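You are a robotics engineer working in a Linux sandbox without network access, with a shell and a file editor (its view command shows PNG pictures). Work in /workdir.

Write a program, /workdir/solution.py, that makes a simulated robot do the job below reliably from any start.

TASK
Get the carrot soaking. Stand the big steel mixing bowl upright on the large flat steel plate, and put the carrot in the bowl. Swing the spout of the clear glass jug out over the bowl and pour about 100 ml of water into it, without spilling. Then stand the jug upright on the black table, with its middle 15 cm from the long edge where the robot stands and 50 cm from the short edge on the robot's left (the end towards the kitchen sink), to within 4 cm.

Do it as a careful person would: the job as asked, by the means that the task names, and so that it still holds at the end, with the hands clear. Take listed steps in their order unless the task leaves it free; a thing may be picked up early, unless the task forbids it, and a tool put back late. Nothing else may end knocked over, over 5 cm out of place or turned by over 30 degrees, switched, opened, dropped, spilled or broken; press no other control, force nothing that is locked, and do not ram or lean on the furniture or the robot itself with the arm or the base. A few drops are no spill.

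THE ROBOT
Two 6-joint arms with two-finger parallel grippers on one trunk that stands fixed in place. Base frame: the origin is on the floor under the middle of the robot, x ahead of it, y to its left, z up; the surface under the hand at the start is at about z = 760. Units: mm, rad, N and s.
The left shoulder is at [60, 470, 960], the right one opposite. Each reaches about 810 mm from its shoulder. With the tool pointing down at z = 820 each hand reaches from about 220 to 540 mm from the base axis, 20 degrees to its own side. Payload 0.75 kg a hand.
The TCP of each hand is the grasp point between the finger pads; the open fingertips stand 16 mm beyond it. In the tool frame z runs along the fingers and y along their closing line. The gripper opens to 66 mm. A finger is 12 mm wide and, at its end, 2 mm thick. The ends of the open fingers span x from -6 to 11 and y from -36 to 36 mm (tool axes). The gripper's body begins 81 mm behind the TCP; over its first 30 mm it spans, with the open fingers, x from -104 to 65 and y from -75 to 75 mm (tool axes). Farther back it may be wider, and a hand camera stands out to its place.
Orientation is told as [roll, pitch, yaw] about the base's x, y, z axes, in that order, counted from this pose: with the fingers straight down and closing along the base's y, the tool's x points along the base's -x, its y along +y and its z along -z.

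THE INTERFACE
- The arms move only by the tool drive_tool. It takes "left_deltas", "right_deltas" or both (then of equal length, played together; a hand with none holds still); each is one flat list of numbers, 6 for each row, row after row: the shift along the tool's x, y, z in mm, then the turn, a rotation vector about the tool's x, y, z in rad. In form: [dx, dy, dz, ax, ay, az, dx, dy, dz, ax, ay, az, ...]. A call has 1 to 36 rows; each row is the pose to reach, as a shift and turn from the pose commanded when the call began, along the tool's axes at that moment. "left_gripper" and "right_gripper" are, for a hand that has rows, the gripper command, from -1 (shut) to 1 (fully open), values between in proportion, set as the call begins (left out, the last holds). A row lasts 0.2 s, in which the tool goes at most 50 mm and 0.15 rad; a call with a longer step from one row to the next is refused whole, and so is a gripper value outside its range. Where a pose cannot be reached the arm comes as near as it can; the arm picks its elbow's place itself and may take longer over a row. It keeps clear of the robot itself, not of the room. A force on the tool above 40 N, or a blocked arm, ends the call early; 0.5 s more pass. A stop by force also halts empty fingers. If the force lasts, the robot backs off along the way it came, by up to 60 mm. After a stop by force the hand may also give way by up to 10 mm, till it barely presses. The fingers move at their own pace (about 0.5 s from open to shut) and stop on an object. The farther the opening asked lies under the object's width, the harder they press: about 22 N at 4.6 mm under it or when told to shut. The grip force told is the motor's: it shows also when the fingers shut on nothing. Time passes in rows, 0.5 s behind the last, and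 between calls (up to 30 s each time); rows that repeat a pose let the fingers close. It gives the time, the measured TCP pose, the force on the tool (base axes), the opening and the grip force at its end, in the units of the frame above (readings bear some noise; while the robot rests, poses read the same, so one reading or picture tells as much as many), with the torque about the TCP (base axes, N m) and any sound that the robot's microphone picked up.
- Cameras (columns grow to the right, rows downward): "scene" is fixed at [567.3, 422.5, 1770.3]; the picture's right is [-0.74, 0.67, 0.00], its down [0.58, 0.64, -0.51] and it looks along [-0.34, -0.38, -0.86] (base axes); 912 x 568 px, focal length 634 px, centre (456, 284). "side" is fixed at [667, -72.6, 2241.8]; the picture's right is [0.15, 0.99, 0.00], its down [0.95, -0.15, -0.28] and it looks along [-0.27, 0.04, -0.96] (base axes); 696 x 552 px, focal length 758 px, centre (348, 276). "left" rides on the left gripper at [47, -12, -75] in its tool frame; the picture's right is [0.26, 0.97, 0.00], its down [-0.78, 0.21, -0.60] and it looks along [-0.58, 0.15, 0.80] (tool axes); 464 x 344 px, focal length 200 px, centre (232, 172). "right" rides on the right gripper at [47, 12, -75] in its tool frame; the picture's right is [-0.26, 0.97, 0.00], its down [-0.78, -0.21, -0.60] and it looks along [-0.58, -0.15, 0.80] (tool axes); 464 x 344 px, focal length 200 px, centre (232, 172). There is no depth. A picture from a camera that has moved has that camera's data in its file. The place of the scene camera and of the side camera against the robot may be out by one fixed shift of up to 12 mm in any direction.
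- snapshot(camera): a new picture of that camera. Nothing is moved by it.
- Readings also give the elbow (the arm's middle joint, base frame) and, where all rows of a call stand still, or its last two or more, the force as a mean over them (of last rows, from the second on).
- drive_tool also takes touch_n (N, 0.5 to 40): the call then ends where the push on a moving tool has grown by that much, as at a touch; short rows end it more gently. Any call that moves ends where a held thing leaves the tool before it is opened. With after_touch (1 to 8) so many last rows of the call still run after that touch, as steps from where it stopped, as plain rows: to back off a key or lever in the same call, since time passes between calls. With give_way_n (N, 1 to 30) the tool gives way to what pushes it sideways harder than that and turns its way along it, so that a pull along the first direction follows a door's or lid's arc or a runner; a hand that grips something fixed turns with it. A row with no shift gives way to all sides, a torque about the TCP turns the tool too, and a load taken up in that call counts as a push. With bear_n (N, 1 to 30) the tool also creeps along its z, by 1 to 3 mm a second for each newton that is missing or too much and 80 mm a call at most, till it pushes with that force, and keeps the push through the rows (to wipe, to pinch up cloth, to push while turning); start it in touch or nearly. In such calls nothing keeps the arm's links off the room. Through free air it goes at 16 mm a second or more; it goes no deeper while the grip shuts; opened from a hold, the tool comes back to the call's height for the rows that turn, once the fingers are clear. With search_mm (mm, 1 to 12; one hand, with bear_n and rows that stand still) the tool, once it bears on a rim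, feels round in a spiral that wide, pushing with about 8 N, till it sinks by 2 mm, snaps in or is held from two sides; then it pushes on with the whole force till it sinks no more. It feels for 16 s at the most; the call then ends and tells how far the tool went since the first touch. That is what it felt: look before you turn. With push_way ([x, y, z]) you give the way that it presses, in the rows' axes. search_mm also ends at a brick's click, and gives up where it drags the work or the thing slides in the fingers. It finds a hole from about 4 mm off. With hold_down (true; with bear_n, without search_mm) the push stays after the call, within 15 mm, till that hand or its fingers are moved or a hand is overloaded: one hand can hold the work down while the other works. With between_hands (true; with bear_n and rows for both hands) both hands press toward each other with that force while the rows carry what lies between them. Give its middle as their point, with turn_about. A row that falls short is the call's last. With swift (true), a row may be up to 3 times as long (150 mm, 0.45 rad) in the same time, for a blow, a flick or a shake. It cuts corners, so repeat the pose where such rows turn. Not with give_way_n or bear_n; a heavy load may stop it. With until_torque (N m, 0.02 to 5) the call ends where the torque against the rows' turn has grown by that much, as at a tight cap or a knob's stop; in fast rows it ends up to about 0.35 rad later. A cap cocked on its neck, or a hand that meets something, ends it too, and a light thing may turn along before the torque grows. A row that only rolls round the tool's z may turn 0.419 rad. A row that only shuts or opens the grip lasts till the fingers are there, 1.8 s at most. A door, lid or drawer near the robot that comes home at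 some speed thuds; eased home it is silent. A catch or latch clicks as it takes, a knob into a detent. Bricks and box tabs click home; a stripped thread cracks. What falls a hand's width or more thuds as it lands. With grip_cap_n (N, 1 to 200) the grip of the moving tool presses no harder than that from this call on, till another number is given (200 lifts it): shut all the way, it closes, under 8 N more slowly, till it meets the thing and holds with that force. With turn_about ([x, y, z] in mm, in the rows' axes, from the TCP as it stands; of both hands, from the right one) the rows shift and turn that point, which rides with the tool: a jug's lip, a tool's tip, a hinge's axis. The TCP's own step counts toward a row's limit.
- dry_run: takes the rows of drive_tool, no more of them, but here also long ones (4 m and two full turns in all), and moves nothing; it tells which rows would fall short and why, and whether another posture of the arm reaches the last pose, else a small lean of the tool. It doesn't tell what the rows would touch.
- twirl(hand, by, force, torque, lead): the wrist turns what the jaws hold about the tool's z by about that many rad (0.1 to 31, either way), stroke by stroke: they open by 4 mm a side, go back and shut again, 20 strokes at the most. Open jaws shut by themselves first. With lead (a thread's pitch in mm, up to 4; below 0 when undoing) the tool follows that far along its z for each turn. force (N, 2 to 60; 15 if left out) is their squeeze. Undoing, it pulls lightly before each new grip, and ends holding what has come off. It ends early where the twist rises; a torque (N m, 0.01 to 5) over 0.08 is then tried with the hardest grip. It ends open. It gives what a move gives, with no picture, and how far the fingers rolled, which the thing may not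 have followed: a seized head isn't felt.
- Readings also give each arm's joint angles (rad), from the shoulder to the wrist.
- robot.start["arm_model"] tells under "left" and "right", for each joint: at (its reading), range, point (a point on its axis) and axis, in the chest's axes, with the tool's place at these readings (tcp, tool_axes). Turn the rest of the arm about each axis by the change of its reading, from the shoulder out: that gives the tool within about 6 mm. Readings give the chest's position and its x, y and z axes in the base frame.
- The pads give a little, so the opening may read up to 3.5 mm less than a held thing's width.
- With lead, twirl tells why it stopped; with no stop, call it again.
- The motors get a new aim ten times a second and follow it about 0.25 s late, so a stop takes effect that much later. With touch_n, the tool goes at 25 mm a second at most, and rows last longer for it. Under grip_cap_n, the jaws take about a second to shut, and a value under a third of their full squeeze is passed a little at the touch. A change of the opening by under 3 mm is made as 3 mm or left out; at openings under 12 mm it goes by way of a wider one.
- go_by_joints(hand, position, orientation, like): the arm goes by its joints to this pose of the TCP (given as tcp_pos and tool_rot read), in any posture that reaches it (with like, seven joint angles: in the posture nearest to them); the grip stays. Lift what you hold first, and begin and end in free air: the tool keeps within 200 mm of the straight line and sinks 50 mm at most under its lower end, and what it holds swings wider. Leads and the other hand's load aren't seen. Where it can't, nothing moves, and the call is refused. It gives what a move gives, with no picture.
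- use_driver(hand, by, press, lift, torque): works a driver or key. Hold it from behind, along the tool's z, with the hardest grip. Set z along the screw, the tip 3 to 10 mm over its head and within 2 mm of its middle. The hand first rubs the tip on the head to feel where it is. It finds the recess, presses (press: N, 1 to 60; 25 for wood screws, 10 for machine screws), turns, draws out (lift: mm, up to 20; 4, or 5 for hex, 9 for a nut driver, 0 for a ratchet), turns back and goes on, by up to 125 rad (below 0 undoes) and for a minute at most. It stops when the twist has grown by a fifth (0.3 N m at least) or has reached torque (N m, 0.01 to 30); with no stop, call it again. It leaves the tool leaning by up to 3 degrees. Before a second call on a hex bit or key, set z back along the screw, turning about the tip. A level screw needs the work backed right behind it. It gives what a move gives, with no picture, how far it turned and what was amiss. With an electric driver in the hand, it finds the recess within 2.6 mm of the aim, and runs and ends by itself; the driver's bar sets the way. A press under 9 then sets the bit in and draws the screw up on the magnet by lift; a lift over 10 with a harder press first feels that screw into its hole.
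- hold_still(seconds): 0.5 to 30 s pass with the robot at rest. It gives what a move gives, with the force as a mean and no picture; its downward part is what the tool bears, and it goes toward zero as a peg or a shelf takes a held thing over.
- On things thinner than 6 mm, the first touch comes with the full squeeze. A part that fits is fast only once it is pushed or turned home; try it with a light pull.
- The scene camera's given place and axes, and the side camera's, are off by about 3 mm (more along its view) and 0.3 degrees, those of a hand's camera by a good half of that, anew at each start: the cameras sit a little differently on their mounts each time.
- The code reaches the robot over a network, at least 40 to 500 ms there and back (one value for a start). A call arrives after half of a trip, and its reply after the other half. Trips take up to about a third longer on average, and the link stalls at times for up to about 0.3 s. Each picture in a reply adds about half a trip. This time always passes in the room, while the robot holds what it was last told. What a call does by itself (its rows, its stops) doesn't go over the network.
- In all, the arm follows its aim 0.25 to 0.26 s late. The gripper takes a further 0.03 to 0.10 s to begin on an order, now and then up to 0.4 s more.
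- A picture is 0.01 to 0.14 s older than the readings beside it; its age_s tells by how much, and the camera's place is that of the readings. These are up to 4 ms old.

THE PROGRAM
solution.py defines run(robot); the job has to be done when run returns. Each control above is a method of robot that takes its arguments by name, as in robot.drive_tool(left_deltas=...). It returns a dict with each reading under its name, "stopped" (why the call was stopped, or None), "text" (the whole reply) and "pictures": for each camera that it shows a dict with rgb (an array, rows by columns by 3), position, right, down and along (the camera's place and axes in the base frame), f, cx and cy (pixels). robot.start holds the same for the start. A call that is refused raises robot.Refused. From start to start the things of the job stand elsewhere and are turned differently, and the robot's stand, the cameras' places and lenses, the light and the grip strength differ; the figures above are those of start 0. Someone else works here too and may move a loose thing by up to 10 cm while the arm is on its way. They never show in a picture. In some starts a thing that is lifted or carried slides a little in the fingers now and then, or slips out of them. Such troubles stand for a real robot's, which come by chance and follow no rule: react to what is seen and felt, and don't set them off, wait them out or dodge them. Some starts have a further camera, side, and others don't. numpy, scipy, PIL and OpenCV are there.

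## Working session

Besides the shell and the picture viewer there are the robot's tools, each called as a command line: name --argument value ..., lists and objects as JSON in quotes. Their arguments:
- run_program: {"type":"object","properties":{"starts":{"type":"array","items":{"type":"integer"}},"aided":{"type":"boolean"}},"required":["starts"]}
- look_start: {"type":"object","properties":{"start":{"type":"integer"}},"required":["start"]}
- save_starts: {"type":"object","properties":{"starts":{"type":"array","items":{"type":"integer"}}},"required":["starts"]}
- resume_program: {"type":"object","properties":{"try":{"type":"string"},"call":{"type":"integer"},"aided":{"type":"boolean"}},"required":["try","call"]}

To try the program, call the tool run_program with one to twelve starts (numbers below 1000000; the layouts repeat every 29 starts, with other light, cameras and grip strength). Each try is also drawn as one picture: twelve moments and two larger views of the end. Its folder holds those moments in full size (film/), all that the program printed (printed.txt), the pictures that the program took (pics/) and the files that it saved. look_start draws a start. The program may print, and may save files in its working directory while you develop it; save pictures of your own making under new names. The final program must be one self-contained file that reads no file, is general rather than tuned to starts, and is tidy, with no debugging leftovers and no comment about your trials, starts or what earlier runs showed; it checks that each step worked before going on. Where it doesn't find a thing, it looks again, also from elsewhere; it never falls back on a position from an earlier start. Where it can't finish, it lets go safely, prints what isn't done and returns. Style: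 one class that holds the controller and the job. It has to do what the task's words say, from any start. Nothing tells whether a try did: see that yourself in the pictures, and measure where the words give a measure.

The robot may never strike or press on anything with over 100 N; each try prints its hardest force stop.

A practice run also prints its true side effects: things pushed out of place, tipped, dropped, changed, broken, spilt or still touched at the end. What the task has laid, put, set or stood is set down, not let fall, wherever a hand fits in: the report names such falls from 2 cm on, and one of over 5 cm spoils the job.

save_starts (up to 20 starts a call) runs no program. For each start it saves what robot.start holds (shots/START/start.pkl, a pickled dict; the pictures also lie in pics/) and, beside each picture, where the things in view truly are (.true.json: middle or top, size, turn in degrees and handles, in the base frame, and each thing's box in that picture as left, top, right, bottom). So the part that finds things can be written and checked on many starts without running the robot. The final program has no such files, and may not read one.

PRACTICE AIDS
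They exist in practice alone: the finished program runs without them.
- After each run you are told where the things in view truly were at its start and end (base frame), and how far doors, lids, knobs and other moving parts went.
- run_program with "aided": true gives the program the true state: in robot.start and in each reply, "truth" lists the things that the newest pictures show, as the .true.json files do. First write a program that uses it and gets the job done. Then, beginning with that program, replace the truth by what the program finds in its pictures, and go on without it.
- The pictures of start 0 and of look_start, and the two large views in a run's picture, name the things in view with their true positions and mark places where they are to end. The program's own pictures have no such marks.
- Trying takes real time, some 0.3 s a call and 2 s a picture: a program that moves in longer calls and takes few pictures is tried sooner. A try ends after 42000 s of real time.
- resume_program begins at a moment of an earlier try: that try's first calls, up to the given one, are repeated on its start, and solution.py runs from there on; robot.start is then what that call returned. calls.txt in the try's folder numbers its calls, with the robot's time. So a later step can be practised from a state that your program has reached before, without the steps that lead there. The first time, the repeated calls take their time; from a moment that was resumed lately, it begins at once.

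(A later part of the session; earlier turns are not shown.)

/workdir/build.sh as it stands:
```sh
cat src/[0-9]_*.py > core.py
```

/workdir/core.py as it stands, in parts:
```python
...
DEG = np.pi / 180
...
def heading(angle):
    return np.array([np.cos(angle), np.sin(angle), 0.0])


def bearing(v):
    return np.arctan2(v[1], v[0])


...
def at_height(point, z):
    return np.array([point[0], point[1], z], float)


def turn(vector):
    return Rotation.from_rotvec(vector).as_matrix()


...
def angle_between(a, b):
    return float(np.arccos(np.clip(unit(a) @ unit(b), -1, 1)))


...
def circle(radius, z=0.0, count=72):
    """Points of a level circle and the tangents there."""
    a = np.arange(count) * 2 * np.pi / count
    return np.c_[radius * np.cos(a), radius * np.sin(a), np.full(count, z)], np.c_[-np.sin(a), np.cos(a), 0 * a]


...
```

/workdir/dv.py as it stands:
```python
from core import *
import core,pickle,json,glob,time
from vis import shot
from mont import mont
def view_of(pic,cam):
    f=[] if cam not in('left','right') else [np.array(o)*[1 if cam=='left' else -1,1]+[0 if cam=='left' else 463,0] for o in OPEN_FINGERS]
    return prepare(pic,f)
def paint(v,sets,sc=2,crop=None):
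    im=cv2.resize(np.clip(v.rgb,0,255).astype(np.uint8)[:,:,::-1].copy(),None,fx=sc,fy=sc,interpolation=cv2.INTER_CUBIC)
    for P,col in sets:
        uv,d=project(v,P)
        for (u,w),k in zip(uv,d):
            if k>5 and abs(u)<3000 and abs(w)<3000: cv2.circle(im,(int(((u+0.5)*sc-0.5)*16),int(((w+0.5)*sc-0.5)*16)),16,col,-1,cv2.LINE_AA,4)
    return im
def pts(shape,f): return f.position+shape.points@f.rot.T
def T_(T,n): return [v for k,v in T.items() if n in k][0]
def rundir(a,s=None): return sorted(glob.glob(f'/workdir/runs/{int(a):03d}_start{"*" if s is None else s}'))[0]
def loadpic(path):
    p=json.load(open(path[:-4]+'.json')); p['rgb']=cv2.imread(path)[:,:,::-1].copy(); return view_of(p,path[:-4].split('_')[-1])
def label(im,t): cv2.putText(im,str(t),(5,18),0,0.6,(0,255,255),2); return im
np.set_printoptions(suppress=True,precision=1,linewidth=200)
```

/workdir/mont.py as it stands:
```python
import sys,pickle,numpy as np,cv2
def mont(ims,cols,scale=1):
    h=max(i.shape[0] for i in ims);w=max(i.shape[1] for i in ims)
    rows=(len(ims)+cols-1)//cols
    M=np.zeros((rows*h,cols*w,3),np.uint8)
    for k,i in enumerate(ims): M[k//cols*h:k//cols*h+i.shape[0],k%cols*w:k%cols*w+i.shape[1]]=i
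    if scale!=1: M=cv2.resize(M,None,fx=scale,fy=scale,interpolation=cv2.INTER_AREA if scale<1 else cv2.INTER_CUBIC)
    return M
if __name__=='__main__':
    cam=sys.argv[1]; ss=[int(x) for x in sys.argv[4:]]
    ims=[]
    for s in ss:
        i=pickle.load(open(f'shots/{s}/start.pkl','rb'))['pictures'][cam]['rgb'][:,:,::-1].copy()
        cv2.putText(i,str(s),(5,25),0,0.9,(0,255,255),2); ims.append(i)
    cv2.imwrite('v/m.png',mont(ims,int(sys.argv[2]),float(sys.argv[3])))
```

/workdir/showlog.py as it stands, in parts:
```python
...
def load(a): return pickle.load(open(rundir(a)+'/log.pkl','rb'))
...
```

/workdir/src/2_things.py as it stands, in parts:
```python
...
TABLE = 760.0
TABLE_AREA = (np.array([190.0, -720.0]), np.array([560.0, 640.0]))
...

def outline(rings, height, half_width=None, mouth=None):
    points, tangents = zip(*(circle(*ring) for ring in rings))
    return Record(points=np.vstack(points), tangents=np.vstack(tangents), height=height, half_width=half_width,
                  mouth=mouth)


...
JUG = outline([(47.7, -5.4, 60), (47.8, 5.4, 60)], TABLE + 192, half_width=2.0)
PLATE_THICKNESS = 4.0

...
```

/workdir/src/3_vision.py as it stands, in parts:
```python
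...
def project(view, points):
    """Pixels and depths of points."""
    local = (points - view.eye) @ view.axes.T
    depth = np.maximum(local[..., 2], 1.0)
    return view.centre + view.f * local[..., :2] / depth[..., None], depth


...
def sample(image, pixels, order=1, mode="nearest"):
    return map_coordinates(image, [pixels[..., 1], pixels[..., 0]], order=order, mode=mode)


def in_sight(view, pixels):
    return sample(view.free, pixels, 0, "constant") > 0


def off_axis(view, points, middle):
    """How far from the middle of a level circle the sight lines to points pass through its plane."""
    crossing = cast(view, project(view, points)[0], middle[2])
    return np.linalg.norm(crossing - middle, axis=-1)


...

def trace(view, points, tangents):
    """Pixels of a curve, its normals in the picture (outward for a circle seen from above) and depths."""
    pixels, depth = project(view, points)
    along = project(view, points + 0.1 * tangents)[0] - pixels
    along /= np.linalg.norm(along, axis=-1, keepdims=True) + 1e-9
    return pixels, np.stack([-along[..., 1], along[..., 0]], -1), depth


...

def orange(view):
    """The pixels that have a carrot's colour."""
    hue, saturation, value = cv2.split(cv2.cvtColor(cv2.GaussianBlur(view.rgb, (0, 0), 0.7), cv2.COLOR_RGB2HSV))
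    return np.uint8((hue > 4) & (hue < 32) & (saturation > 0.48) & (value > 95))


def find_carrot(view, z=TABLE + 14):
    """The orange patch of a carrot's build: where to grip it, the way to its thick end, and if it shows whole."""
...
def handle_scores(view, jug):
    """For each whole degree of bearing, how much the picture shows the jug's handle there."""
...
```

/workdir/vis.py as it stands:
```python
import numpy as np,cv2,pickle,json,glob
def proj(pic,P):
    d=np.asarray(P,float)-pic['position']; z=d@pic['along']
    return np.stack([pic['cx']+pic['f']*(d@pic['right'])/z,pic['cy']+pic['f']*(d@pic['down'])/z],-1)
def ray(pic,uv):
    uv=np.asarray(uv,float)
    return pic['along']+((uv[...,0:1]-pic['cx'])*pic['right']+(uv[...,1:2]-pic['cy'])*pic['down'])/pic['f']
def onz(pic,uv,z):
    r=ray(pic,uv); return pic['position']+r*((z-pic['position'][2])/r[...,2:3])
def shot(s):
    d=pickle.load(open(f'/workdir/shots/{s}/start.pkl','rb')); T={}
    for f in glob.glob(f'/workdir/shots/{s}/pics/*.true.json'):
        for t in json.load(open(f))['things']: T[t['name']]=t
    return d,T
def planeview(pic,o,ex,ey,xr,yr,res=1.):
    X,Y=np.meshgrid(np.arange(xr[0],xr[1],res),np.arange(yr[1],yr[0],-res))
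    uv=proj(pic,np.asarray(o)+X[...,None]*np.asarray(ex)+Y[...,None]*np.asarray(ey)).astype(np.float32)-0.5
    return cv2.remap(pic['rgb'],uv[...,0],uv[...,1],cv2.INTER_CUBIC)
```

```bash
cd /workdir && cat > a1.py <<'E'
from dv import *
def truths(L):
    T={}
    for e in L:
        tr=e['truth']
        if tr:
            for t in (tr if isinstance(tr,list) else tr.values()): T[t['name']]=t
    return T
if __name__=='__main__':
  for s in (10,18,2,4,6,27,25,3):
    L=pickle.load(open(rundir(15,s)+'/log.pkl','rb')); T=truths(L); E={e['tag']:e for e in L}
    o=f'{s}: '
    for tag,n,z in (('plate','large steel',782),('jug','glass jug',952),('jug2','glass jug',952),('bowl','mixing',881)):
        t=T_(T,n); f=E[tag]['f']; c=np.array(t['centre']); c[2]=z
        if 'jug' in tag: c=c+26.4*heading(t['yaw']*DEG)
        o+=f"{tag} {f.position-c} tilt {angle_between(f.rot[:,2],Z)/DEG:.1f} fit {f.fit:.2f}/{f.seen:.2f} "
        if 'jug' in tag:
            sc=handle_scores(E[tag]['v'],f); a=np.argmax(sc); s2=np.roll(sc,-a)[20:-20].max()
            o+=f"H {(a-t['yaw'])%360-180:.0f} ({sc[a]:.2f},{s2:.2f}) "
        o+='| '
    t=T_(T,'carrot'); c=find_carrot(E['carrot']['v'])
    g=np.array(t['centre'])+heading(t['yaw']*DEG)*(167/2-62)
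    if c: o+=f"carrot {c.position-g} {(bearing(c.way)/DEG-t['yaw']+180)%360-180:.0f} {c.whole} {c.length:.0f}"
    print(o)
E
python a1.py
```

```text
10: plate [-27.7   5.2   1.1] tilt 2.1 fit 0.94/0.82 | jug [-8.5 -7.2  2.4] tilt 0.7 fit 0.83/0.97 H 2 (0.91,0.31) | jug2 [-12.5  -6.   -6.8] tilt 7.5 fit 0.77/1.00 H 3 (0.94,0.46) | bowl [2.2 1.2 0.1] tilt 0.0 fit 0.95/0.78 | carrot [-8.9 17.4 -2. ] -1 False 168
18: plate [-14.8  -4.5   0.2] tilt 1.5 fit 0.98/0.90 | jug [-10.4  -4.    2. ] tilt 3.1 fit 0.71/0.95 H -2 (0.81,0.46) | jug2 [-11.4  -2.8  -3.5] tilt 2.9 fit 0.62/1.00 H -2 (0.84,0.44) | bowl [4.7 5.2 0.3] tilt 0.5 fit 0.90/0.93 | carrot [ 8.6 -2.8 -2. ] 1 False 168
2: plate [-14.4  -6.3   0.5] tilt 0.9 fit 0.95/0.84 | jug [-9.5 -7.5  0.5] tilt 1.3 fit 0.86/0.66 H -63 (0.29,0.29) | jug2 [-12.    1.2  -8.2] tilt 2.8 fit 0.72/1.00 H 1 (0.92,0.42) | bowl [10.6 -1.8  1.4] tilt 0.8 fit 0.87/0.77 | carrot [ 3.2 -4.  -2. ] 0 True 165
4: plate [-8.1 -2.4  0.9] tilt 0.3 fit 0.88/0.91 | jug [-4.2 -4.5  1.3] tilt 2.1 fit 0.90/0.73 H 2 (0.91,0.32) | jug2 [-3.2 -3.  -4.5] tilt 0.3 fit 0.65/1.00 H 1 (0.88,0.56) | bowl [2.4 5.9 0.8] tilt 0.3 fit 0.93/0.82 | carrot [ 3.   4.8 -2. ] -4 False 150
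6: plate [  8.5 -11.6   0.3] tilt 1.6 fit 0.94/0.97 | jug [ 1.8 -2.1  1.4] tilt 1.6 fit 0.88/0.79 H -69 (0.46,0.30) | jug2 [ 5.8 -3.4  9.8] tilt 4.7 fit 0.72/1.00 H 1 (0.63,0.44) | bowl [3.7 7.7 0.3] tilt 0.2 fit 0.95/0.73 | carrot [ 2.3 -2.  -2. ] -1 True 157
27: plate [-6.9 11.4  1. ] tilt 0.9 fit 0.96/0.89 | jug [-4.3  1.   2.5] tilt 5.4 fit 0.75/1.00 H 5 (0.59,0.47) | jug2 [-5.1 -1.5 10.5] tilt 9.4 fit 0.62/1.00 H 40 (0.54,0.44) | bowl [-0.1  3.7  1. ] tilt 0.3 fit 0.94/0.86 | carrot [-10.5  -9.2  -2. ] -5 True 148
25: plate [0.7 8.  0.5] tilt 0.8 fit 0.88/0.92 | jug [-0.4 10.5  1.1] tilt 0.6 fit 0.90/0.68 H -4 (0.82,0.38) | jug2 [-1.1  6.2 -4.2] tilt 5.7 fit 0.62/1.00 H -4 (0.91,0.45) | bowl [ 0.4 -3.3  1.6] tilt 0.5 fit 0.86/0.73 | carrot [-7.   6.3 -2. ] 3 True 161
3: plate [-4.5 -8.   0.8] tilt 0.4 fit 0.98/0.90 | jug [ 0.  -6.   1.9] tilt 4.4 fit 0.77/1.00 H 0 (1.09,0.40) | jug2 [-0.4 -6.3  3.8] tilt 7.2 fit 0.63/1.00 H 2 (0.69,0.48) | bowl [ 1.7 -0.6  1.1] tilt 0.2 fit 0.96/0.86 | carrot [-0.9  0.2 -2. ] -1 True 171
```

```bash
cd /workdir && cat mont.py && cat > a2.py <<'E'
from a1 import *
ims=[]
for s in (10,27,3,6):
    L=pickle.load(open(rundir(15,s)+'/log.pkl','rb')); E={e['tag']:e for e in L}
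    for tag in ('jug','jug2'):
        v,f=E[tag]['v'],E[tag]['f']
        im=paint(v,[(pts(JUG,f)[::2],(0,0,255))],3)
        u=(project(v,f.position)[0]*3).astype(int)
        im=cv2.copyMakeBorder(im,240,240,240,240,0)[u[1]:u[1]+480,u[0]:u[0]+480]
        ims.append(label(im.copy(),f'{s} {tag}'))
cv2.imwrite('v/a2.png',np.vstack([np.hstack(ims[:4]),np.hstack(ims[4:])]))
E
python a2.py
```

```text
import sys,pickle,numpy as np,cv2
def mont(ims,cols,scale=1):
    h=max(i.shape[0] for i in ims);w=max(i.shape[1] for i in ims)
    rows=(len(ims)+cols-1)//cols
    M=np.zeros((rows*h,cols*w,3),np.uint8)
    for k,i in enumerate(ims): M[k//cols*h:k//cols*h+i.shape[0],k%cols*w:k%cols*w+i.shape[1]]=i
    if scale!=1: M=cv2.resize(M,None,fx=scale,fy=scale,interpolation=cv2.INTER_AREA if scale<1 else cv2.INTER_CUBIC)
    return M
if __name__=='__main__':
    cam=sys.argv[1]; ss=[int(x) for x in sys.argv[4:]]
    ims=[]
    for s in ss:
        i=pickle.load(open(f'shots/{s}/start.pkl','rb'))['pictures'][cam]['rgb'][:,:,::-1].copy()
        cv2.putText(i,str(s),(5,25),0,0.9,(0,255,255),2); ims.append(i)
    cv2.imwrite('v/m.png',mont(ims,int(sys.argv[2]),float(sys.argv[3])))
```

View /workdir/v/a2.png

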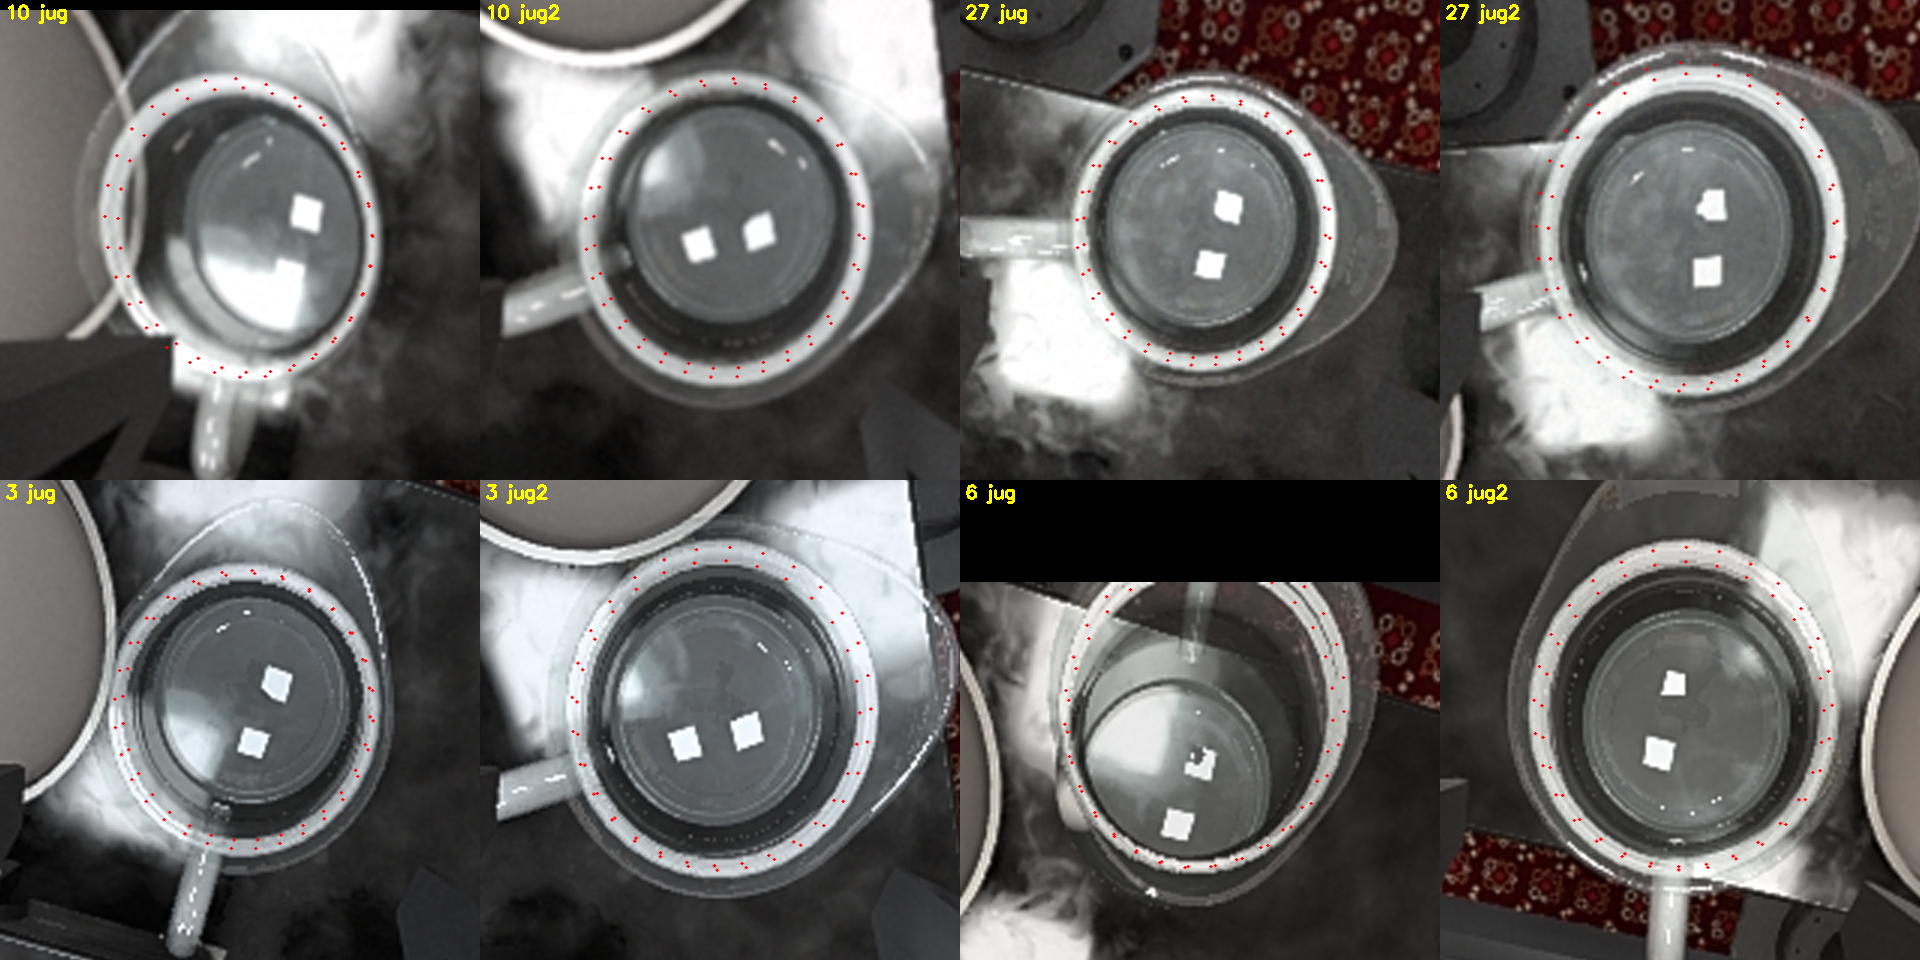

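```bash
cd /workdir && cat > a3.py <<'E'
from a1 import *
ims=[]
for s in (10,18,2,4,6,27):
    L=pickle.load(open(rundir(15,s)+'/log.pkl','rb')); E={e['tag']:e for e in L}; T=truths(L); t=np.array(T_(T,'black glass')['top']); c=t+[-130,970,0]
    for tag in ('corner','corner2'):
        v=E[tag]['v']
        im=paint(v,[(c+np.outer(np.arange(0,500,50),X),(0,0,255)),(c-np.outer(np.arange(0,800,50),Y),(0,255,0))],1)
        ims.append(label(im.copy(),f'{s} {tag}'))
cv2.imwrite('v/a3.png',mont(ims,4))
E
python a3.py
```

```text
(no output)
```

View /workdir/v/a3.png

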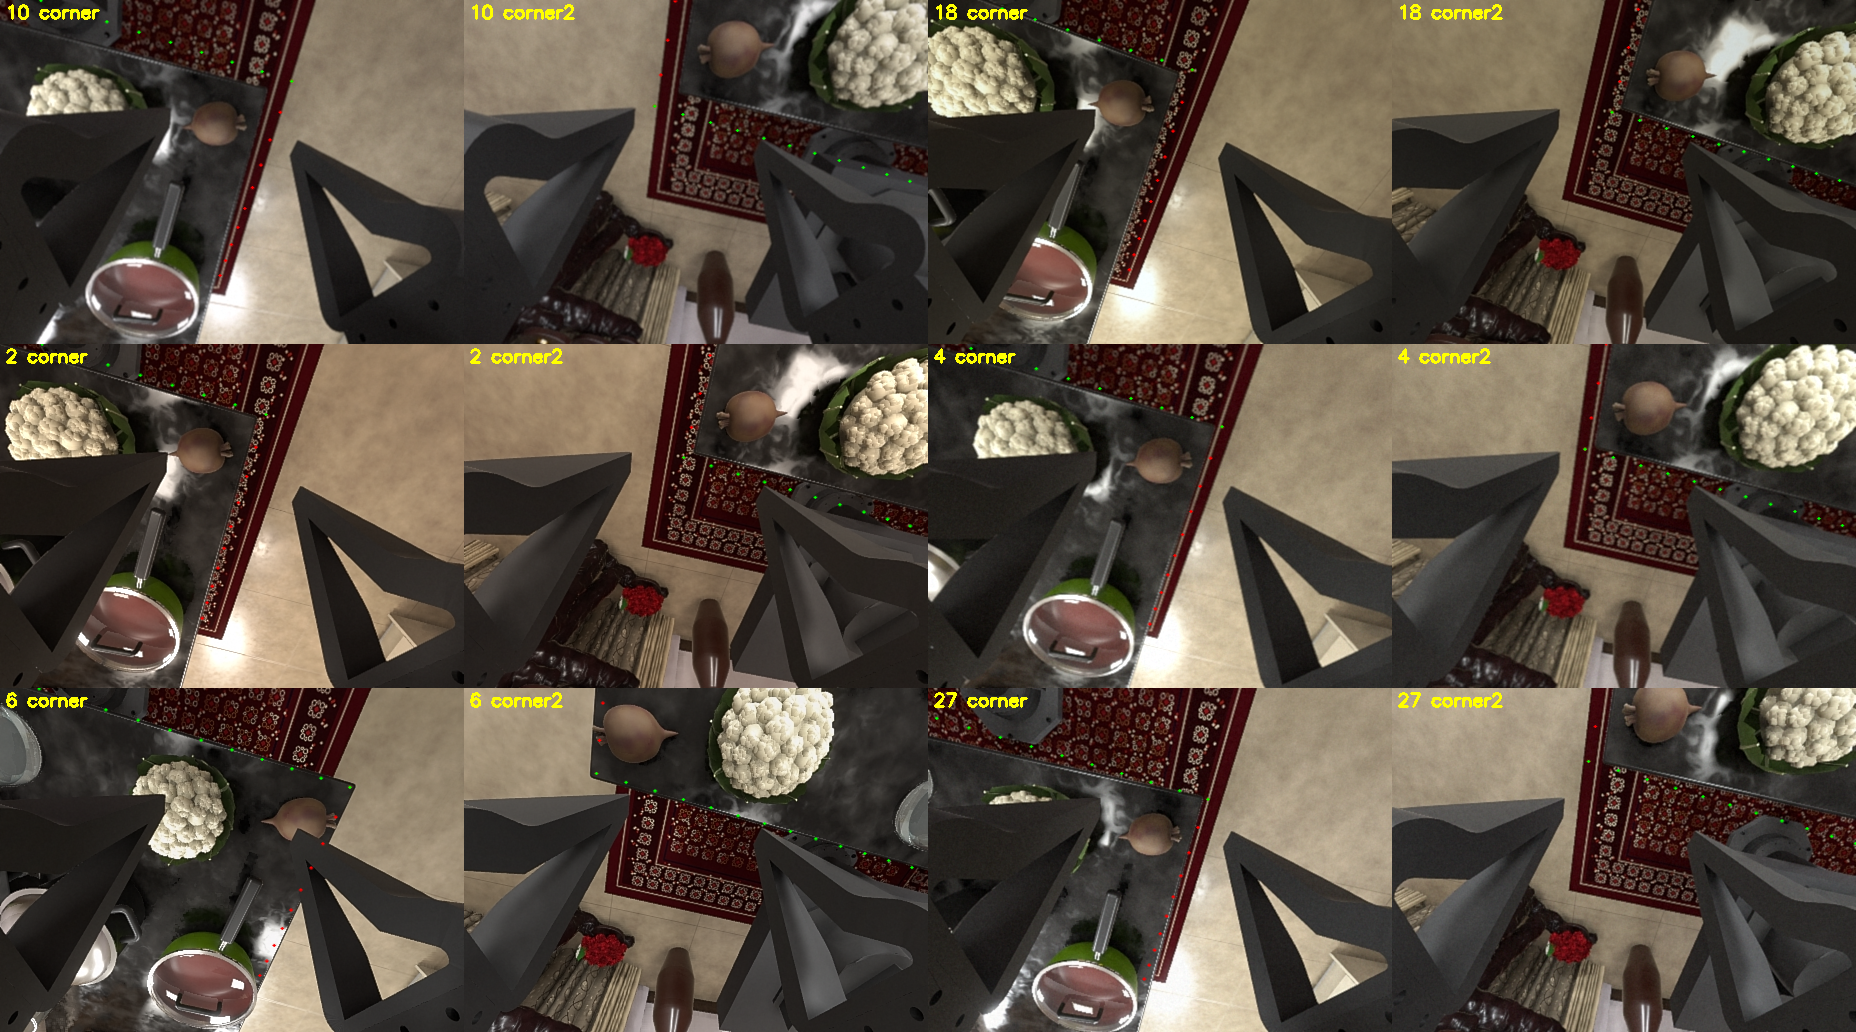

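```bash
cd /workdir && cat > a4.py <<'E'
from dv import *
ims=[]
for s in (10,18,6,27,2,4):
    d,T=shot(s); t=np.array(T_(T,'black glass')['top']); c=t+[-130,970,0]
    v=view_of(d['pictures']['scene'],'scene')
    im=paint(v,[(c+np.outer(np.arange(0,700,50),X),(0,0,255)),(c-np.outer(np.arange(0,1900,50),Y),(0,255,0))],1)
    ims.append(label(im.copy(),f'{s}'))
cv2.imwrite('v/a4.png',mont(ims,2))
E
python a4.py
```

```text
(no output)
```

View /workdir/v/a4.png

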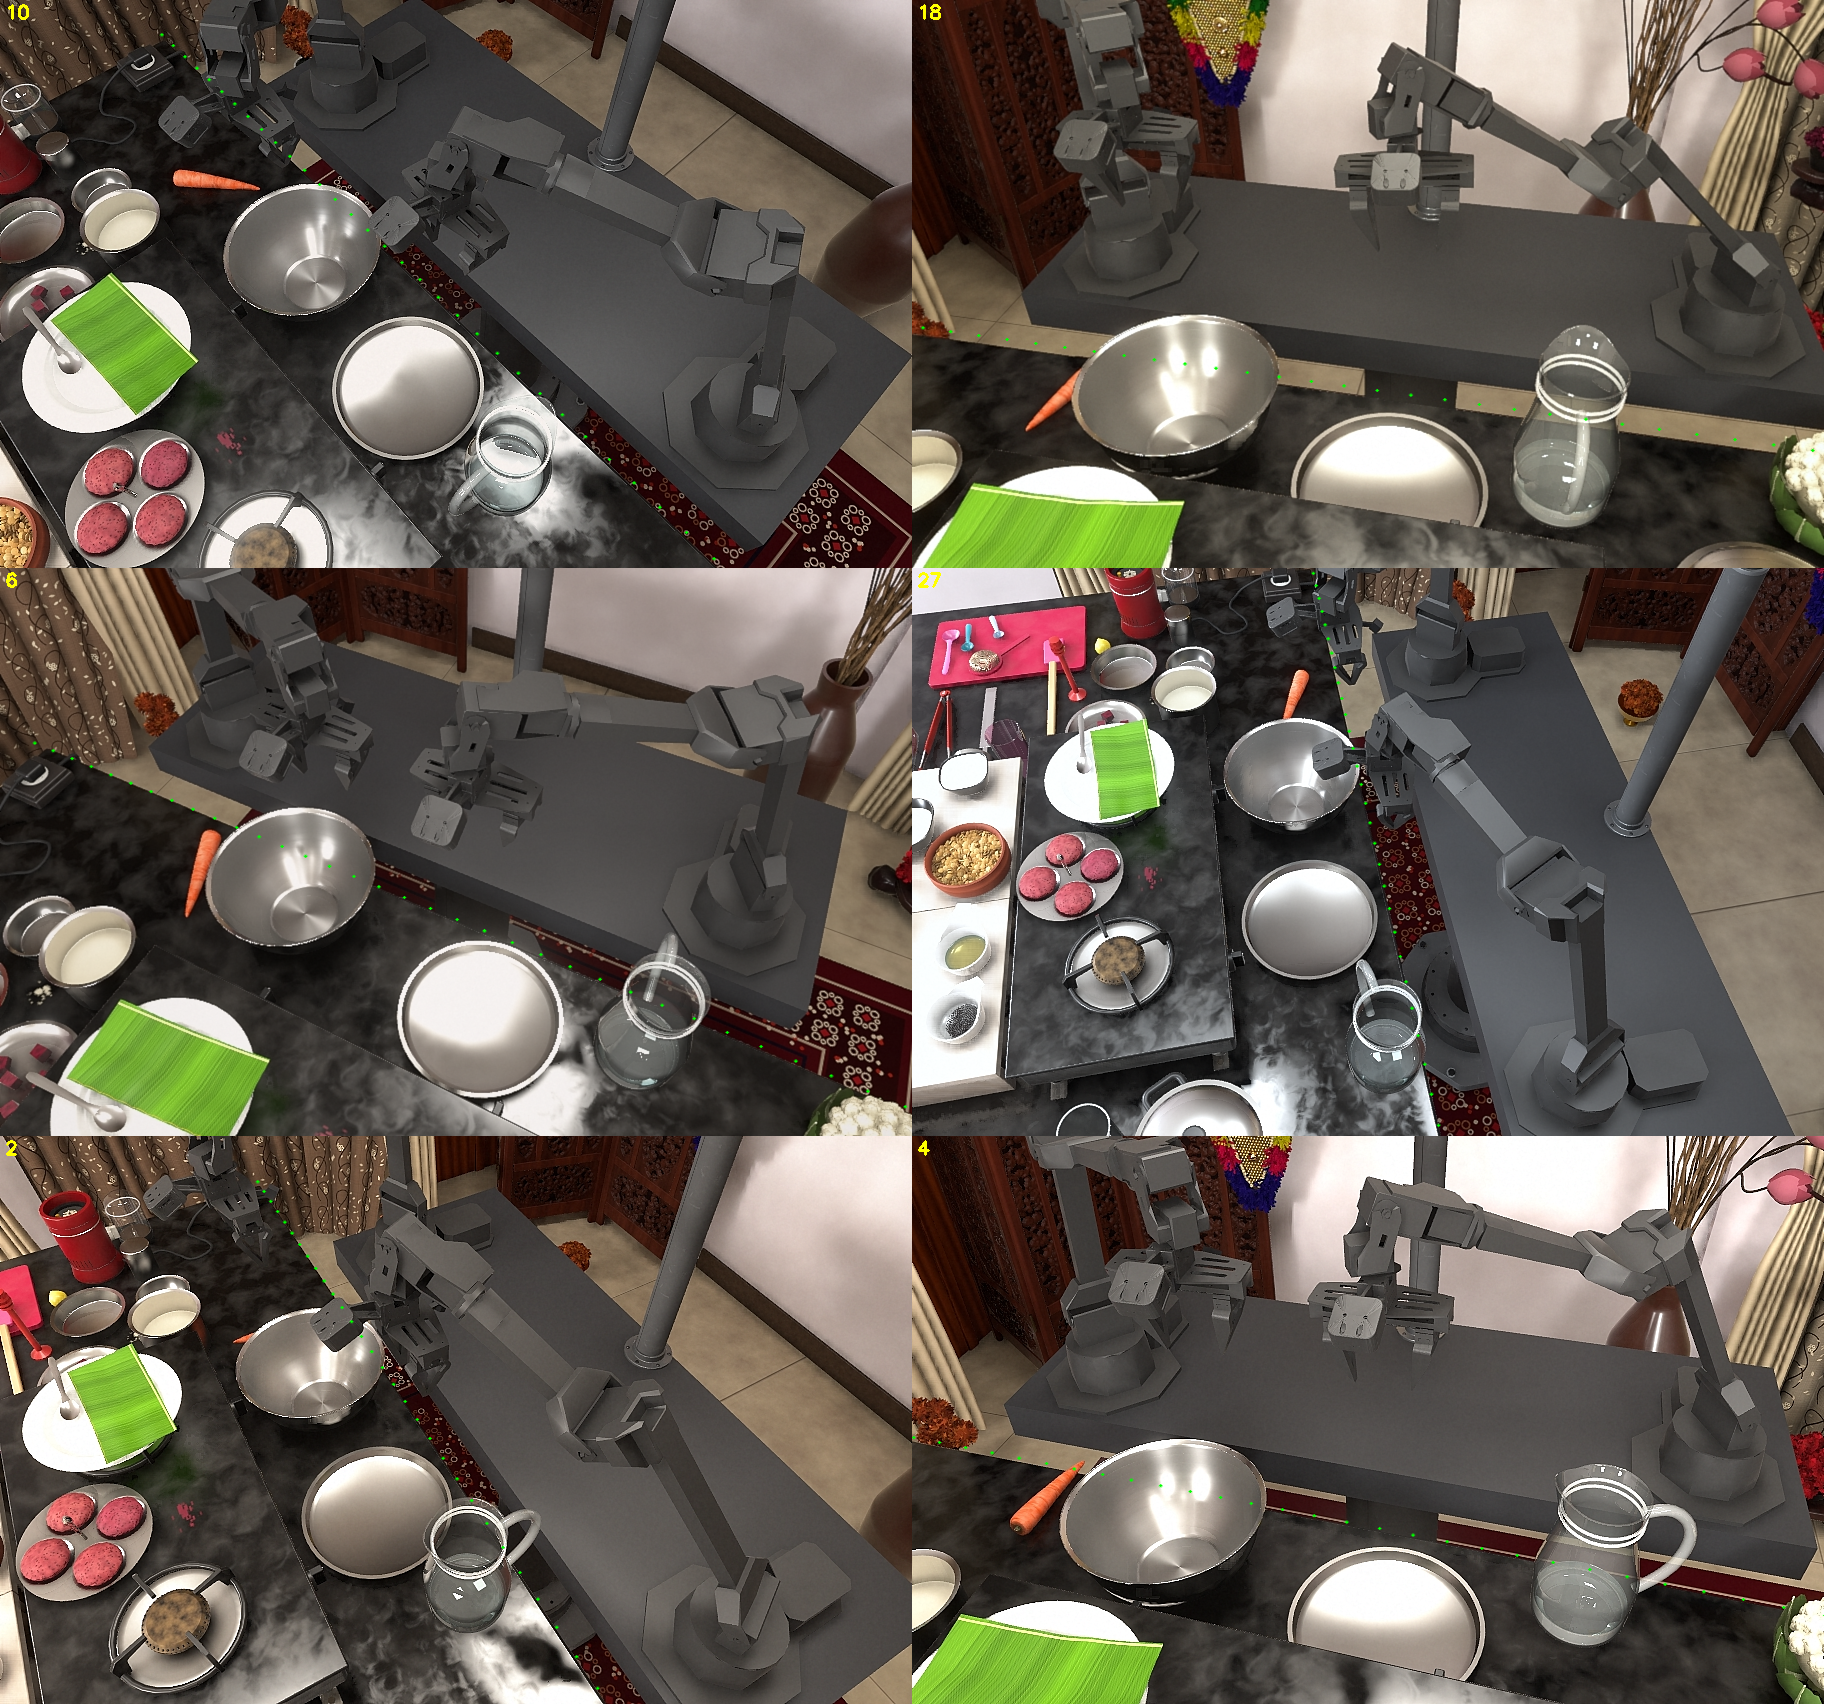

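```bash
cd /workdir && python - <<'E'
import re
p='src/2_things.py'; s=open(p).read()
a=s.index('def outline('); b=s.index('PLATE_THICKNESS')
s=s[:a]+'''def outline(rings, height, tube=0.0, mouth=None):
    """The edges of a round thing: each ring's outer one, and its inner one too if the rings are tubes."""
    points, tangents = (np.vstack(part) for part in zip(*(circle(*ring) for ring in rings)))
    if tube:
        points, tangents = np.vstack([points, points]), np.vstack([tangents, -tangents])
    return Record(points=points, tangents=tangents, height=height, tube=tube, mouth=mouth)


# A thing's place is the middle of what shows best: a steel rim, or the two white rings on the jug's neck.
PLATE = outline([(124.6, 0.0, 72), (113.4, -14.5, 48)], TABLE + 22)
BOWL = outline([(130.2, 0.0, 120)], TABLE + 121)
BOWL_WITH_FLOOR = outline([(130.2, 0.0, 120), (57.3, -118.0, 48)], BOWL.height, mouth=117.0)
JUG = outline([(47.7, -5.4, 48), (47.8, 5.4, 48)], TABLE + 192, tube=2.4)
'''+s[b:]
open(p,'w').write(s)
p='src/3_vision.py'; s=open(p).read()
a=s.index('def trace('); b=s.index('def orange(')
s=s[:a]+'''def trace(view, shape, points, tangents):
    """A shape's edges in the picture: pixels, normals from bright to dark, pixels a mm, and which are in sight."""
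    pixels, depth = project(view, points)
    along = project(view, points + 0.1 * tangents)[0] - pixels
    along /= np.linalg.norm(along, axis=-1, keepdims=True) + 1e-9
    normals, scale = np.stack([-along[..., 1], along[..., 0]], -1), view.f / depth
    covered = False
    if shape.tube:
        rings = np.split(pixels, 4, axis=-2)
        gap = ((np.concatenate(rings[::-1], axis=-2) - pixels) * normals).sum(-1)
        covered = (gap > 0) & (gap < 2 * shape.tube * scale + 2)
        pixels = pixels + normals * shape.tube * scale[..., None]
    return pixels, normals, scale, in_sight(view, pixels) & ~np.array(covered)


def contrast(view, pixels, normals, span=1.0):
    """How much the brightness falls across pixels."""
    inner, outer = sample(view.grey, pixels - span * normals), sample(view.grey, pixels + span * normals)
    return (inner - outer) / (0.5 * (inner + outer) + 25)


def fit_outline(view, shape, position, rot, reach=5.0, tilt_prior=3 * DEG, shift_prior=25.0):
    """Moves a shape's outline onto the picture: three shifts and two tilts.

    Gives the pose with its covariance, the share of the outline that is in sight and the share of that which fits.
    """
    change = np.zeros(5)
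    stiffness = np.diag(0.5 / np.array([shift_prior] * 3 + [tilt_prior] * 2)) ** 2
    for span in (reach, 0.7 * reach, 0.5 * reach, 2.0, 2.0, 2.0):
        axes = turn([*change[3:], 0.0]) @ rot
        arms = shape.points @ axes.T
        points = position + change[:3] + arms
        pixels, normals, scale, seen = trace(view, shape, points, shape.tangents @ axes.T)
        if shape.mouth:
            seen &= (shape.points[:, 2] == 0) | (off_axis(view, points, position + change[:3]) < shape.mouth)
        offsets = np.linspace(-1, 1, 33) * span * np.maximum(scale, 1.0)[:, None]
        response = contrast(view, pixels[:, None] + normals[:, None] * offsets[..., None], normals[:, None])
        best = np.argmax(response * (1 - 0.3 * np.linspace(-1, 1, 33) ** 2), axis=1)
        rows = np.arange(len(best))
        miss, strength = offsets[rows, best], np.clip(response[rows, best] / 0.25, 0, 1) * seen
        slope = (normals @ view.axes[:2] - np.outer((normals * (pixels - view.centre)).sum(1) / view.f, view.axes[2]))
        slope *= scale[:, None]
        jacobian = np.c_[slope, np.cross(arms, slope)[:, :2]]
        step, tolerance = np.zeros(5), np.maximum(0.6 * scale, 0.7)
        for softness in (8, 3, 1.5, 1):
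            weight = 0.25 * strength / (1 + ((miss - jacobian @ step) / (softness * tolerance)) ** 2)
            normal = jacobian.T @ (weight[:, None] * jacobian) + stiffness
            step = np.linalg.solve(normal, jacobian.T @ (weight * miss) - stiffness @ change)
        change += step
    fits = (np.abs(miss - jacobian @ step) < 1.5 * tolerance) & (strength > 0.3)
    return Record(position=position + change[:3], rot=turn([*change[3:], 0.0]) @ rot,
                  spread=0.25 * np.linalg.inv(normal), seen=in_sight(view, pixels).mean(),
                  fit=fits.sum() / max(seen.sum(), 1))


def search_outline(view, shape, near=None, within=0.0):
    """Looks for an upright thing all over the table, or around a place. Gives the best fit or None."""
    low, high = (TABLE_AREA if near is None else (near[:2] - within, near[:2] + within))
    pitch = np.clip(2.2 * (view.eye[2] - shape.height) / view.f, 2.5, 6.0)
    height = shape.height if near is None else near[2]
    grid = np.stack(np.meshgrid(np.arange(low[0], high[0], pitch), np.arange(low[1], high[1], pitch),
                                height + np.array([-9.0, 3.0, 15.0])), -1).reshape(-1, 3)
    pixels = project(view, grid)[0]
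    grid = grid[np.all(np.abs(pixels - view.centre) < view.centre + 50, axis=1)]
    if not len(grid):
        return None
    points, tangents = shape.points[::3], shape.tangents[::3]
    scores = []
    for part in np.array_split(grid, 1 + len(grid) // 4000):
        pixels, normals, _, seen = trace(view, shape, part[:, None] + points, tangents)
        response = np.tanh(contrast(view, pixels, normals, 1.8) / 0.3)
        scores.append((response * seen).sum(1) / (seen.sum(1) + 0.4 * len(points)))
    scores, fits = np.concatenate(scores), []
    for _ in range(4):
        place = grid[np.argmax(scores)]
        scores[np.linalg.norm(grid - place, axis=1) < 12] = -1
        fits.append(fit_outline(view, shape, place, np.eye(3)))
    fits = [f for f in fits if abs(f.position[2] - height) < 32 and f.rot[2, 2] > np.cos(11 * DEG)]
    return max(fits, key=lambda f: f.fit * f.seen / (f.seen + 0.3), default=None)


'''+s[b:]
open(p,'w').write(s)
E
sh build.sh; cat > a5.py <<'E'
from a1 import *
D=[]
for s in (10,18,2,4,6,27,25,3):
    L=pickle.load(open(rundir(15,s)+'/log.pkl','rb')); E={e['tag']:e for e in L}; T=truths(L)
    for tag in ('jug','jug2'): D.append((s,tag,E[tag]['v'],E[tag]['f'],T_(T,'glass jug')))
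for r1,r2,dz,tube in [(47.7,47.8,5.4,2.4),(47.7,47.8,5.4,2.0),(47.7,47.8,5.4,2.8),(47.2,48.2,5.4,2.4),(47.2,48.2,5.4,2.8),(47.2,48.2,5.0,2.6),(46.7,48.7,5.4,2.4),(47.2,48.2,6,2.4)]:
    sh=outline([(r1,-dz,48),(r2,dz,48)],952,tube=tube); o=[]
    for s,tag,v,f,t in D:
        g=fit_outline(v,sh,at_height(f.position,952),np.eye(3)); o.append((g.fit,g.position[2]-952,angle_between(g.rot[:,2],Z)/DEG))
    o=np.array(o); print(r1,r2,dz,tube,'fit %.3f min %.2f'%(o[:,0].mean(),o[:,0].min()),'z %.1f+-%.1f'%(o[:,1].mean(),o[:,1].std()),'tilt',o[:,2])
E
python a5.py
```

```text
47.7 47.8 5.4 2.4 fit 0.934 min 0.84 z -0.9+-4.5 tilt [2.7 4.1 2.2 1.9 0.5 4.3 2.8 2.  0.1 1.  0.4 0.2 1.1 1.8 1.  1.1]
47.7 47.8 5.4 2.0 fit 0.945 min 0.90 z -0.8+-4.6 tilt [2.1 3.1 3.6 2.4 2.4 4.6 3.4 2.2 1.6 1.2 0.8 1.8 1.2 0.6 2.2 0.3]
47.7 47.8 5.4 2.8 fit 0.894 min 0.78 z -1.2+-4.5 tilt [3.5 4.2 0.5 1.2 1.  3.  2.2 1.1 1.  2.8 1.7 2.3 1.8 6.2 4.5 2.2]
47.2 48.2 5.4 2.4 fit 0.881 min 0.71 z -1.0+-4.5 tilt [3.8 4.1 5.7 1.4 1.4 2.5 2.  1.2 0.7 3.4 2.2 3.3 1.4 6.9 4.8 2.1]
47.2 48.2 5.4 2.8 fit 0.792 min 0.66 z -1.6+-4.6 tilt [5.3 3.4 6.9 1.1 3.  0.8 1.1 1.6 3.3 3.5 3.  4.7 2.2 8.8 5.7 1.8]
47.2 48.2 5.0 2.6 fit 0.860 min 0.70 z -1.1+-4.6 tilt [3.6 3.8 7.  1.3 2.1 1.9 1.5 1.3 1.4 3.4 2.4 4.  1.2 7.6 5.2 2.2]
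46.7 48.7 5.4 2.4 fit 0.738 min 0.57 z -1.9+-4.5 tilt [6.1 3.3 6.3 0.9 4.4 1.4 1.2 2.  3.5 3.3 3.2 5.  2.6 8.6 5.7 1.5]
47.2 48.2 6 2.4 fit 0.858 min 0.73 z -1.4+-4.5 tilt [4.7 4.  6.4 1.3 1.6 1.8 1.9 1.4 1.9 3.4 2.4 4.  1.8 7.8 4.6 2.1]
```

```bash
cd /workdir && sed -i 's/^JUG = outline.*/JUG = outline([(47.7, -5.4, 48), (47.7, 5.4, 48)], TABLE + 192, tube=2.2)/' src/2_things.py && cat >> src/3_vision.py <<'E'
def find_edge(view, warmth, middle, outward, reach, length):
    """The straight line near a place where the grey table ends and the warm floor begins: a point, its outward
    direction and how clearly it shows."""
    offsets, best = np.arange(-reach, reach, 2.0), None
    for angle in outward + np.arange(-7, 7.1, 0.5) * DEG:
        out = heading(angle)
        grid = middle + offsets[:, None, None] * out + np.arange(-length, length, 6.0)[:, None] * np.cross(Z, out)
        pixels = project(view, grid)[0]
        warm, seen = sample(warmth, pixels), in_sight(view, pixels)
        inner = np.maximum(*(sum(np.roll(warm, k, 0) for k in band) / len(band) for band in ((1, 2), range(3, 12))))
        outer = sum(np.roll(warm, -k, 0) for k in (1, 2, 3)) / 3
        seen &= np.roll(seen, 11, 0) & np.roll(seen, -3, 0)
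        scores = ((outer - inner) * seen).sum(1)[11:-3] / (seen.sum(1)[11:-3] + 15)
        if best is None or scores.max() > best.score:
            best = Record(point=middle + offsets[11 + np.argmax(scores)] * out, out=out, score=scores.max())
    return best


def find_goal(view):
    """The jug's place, measured off from the table's near and left edges, or None."""
    red, _, blue = cv2.split(view.rgb)
    tint = np.log((red + 12) / (blue + 12))
    pixels = project(view, np.mgrid[320:460:5, 300:760:5, TABLE:TABLE + 1].reshape(3, -1).T)[0]
    warmth = np.clip((tint - np.percentile(sample(tint, pixels[in_sight(view, pixels)]), 30) - 0.06) / 0.15, 0, 1)
    near = find_edge(view, warmth, np.array([250.0, 560.0, TABLE]), np.pi, 150, 300)
    left = find_edge(view, warmth, near.point - 180 * near.out + 340 * Y, np.pi / 2, 220, 180)
    if min(near.score, left.score) < 0.25 or abs(near.out @ left.out) > np.sin(5 * DEG):
        return None
    sides = np.array([near.out, left.out, Z])
    return np.linalg.solve(sides, [near.out @ near.point - GOAL_FROM_NEAR, left.out @ left.point - GOAL_FROM_LEFT, TABLE])


E
sed -i 's/^GOAL_FROM_EDGES.*/GOAL_FROM_NEAR, GOAL_FROM_LEFT = 150.0, 500.0/' src/2_things.py; sh build.sh; cat > a6.py <<'E'
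from a1 import *
import core
got=[]; fe=core.find_edge
def spy(*a): r=fe(*a); got.append(r); spy.w=a[1]; return r
core.find_edge=spy
ims=[]
for s in (10,18,2,4,6,27,25,3):
    L=pickle.load(open(rundir(15,s)+'/log.pkl','rb')); E={e['tag']:e for e in L}; T=truths(L); t=np.array(T_(T,'black glass')['top']); c=t+[20,470,0]
    for tag in ('corner','corner2'):
        v=E[tag]['v']; g=core.find_goal(v); n,l=got[-2:]
        print(s,tag,None if g is None else g-c,'%.2f %.2f'%(n.score,l.score),'%.1f %.1f'%(bearing(-n.out)/DEG,bearing(l.out)/DEG-90))
        v2=Record(**{**vars(v),'rgb':np.dstack([spy.w*200]*3)*0.6+v.rgb*0.4})
        ims.append(paint(v2,[(e.point+np.outer(np.arange(-300,300,20),np.cross(Z,e.out)),(0,0,255)) for e in (n,l)],1))
cv2.imwrite('v/a6.png',mont(ims,4))
E
python a6.py
```

```text
10 corner [ 47.5 -24.4   0. ] 0.51 0.77 3.0 3.5
10 corner2 [ 61.4 -23.5   0. ] 0.46 0.52 3.5 3.0
18 corner [-15.7 -24.6   0. ] 0.44 0.59 -3.0 -2.0
18 corner2 [ -2.7 -17.3   0. ] 0.47 0.50 -1.5 -1.5
2 corner [ 16.4 -10.    0. ] 0.37 0.60 1.0 1.5
2 corner2 [34.9 -6.7  0. ] 0.46 0.46 2.5 3.5
4 corner [15.2 -8.6  0. ] 0.50 0.73 1.5 1.5
4 corner2 [28.9 -9.7  0. ] 0.53 0.55 2.5 2.0
6 corner None 0.48 0.22 0.5 0.5
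6 corner2 None 0.52 0.15 1.0 6.5
27 corner [33.7  0.9  0. ] 0.76 0.73 4.0 4.0
27 corner2 [42.3 -9.   0. ] 0.71 0.39 4.5 4.5
25 corner None 0.64 0.15 -5.5 -4.0
25 corner2 [-30.3 -27.8   0. ] 0.59 0.42 -5.0 -5.0
3 corner [ 6.  -6.3  0. ] 0.78 0.69 -0.0 0.5
3 corner2 [13.3  0.8  0. ] 0.74 0.44 1.0 1.5
```

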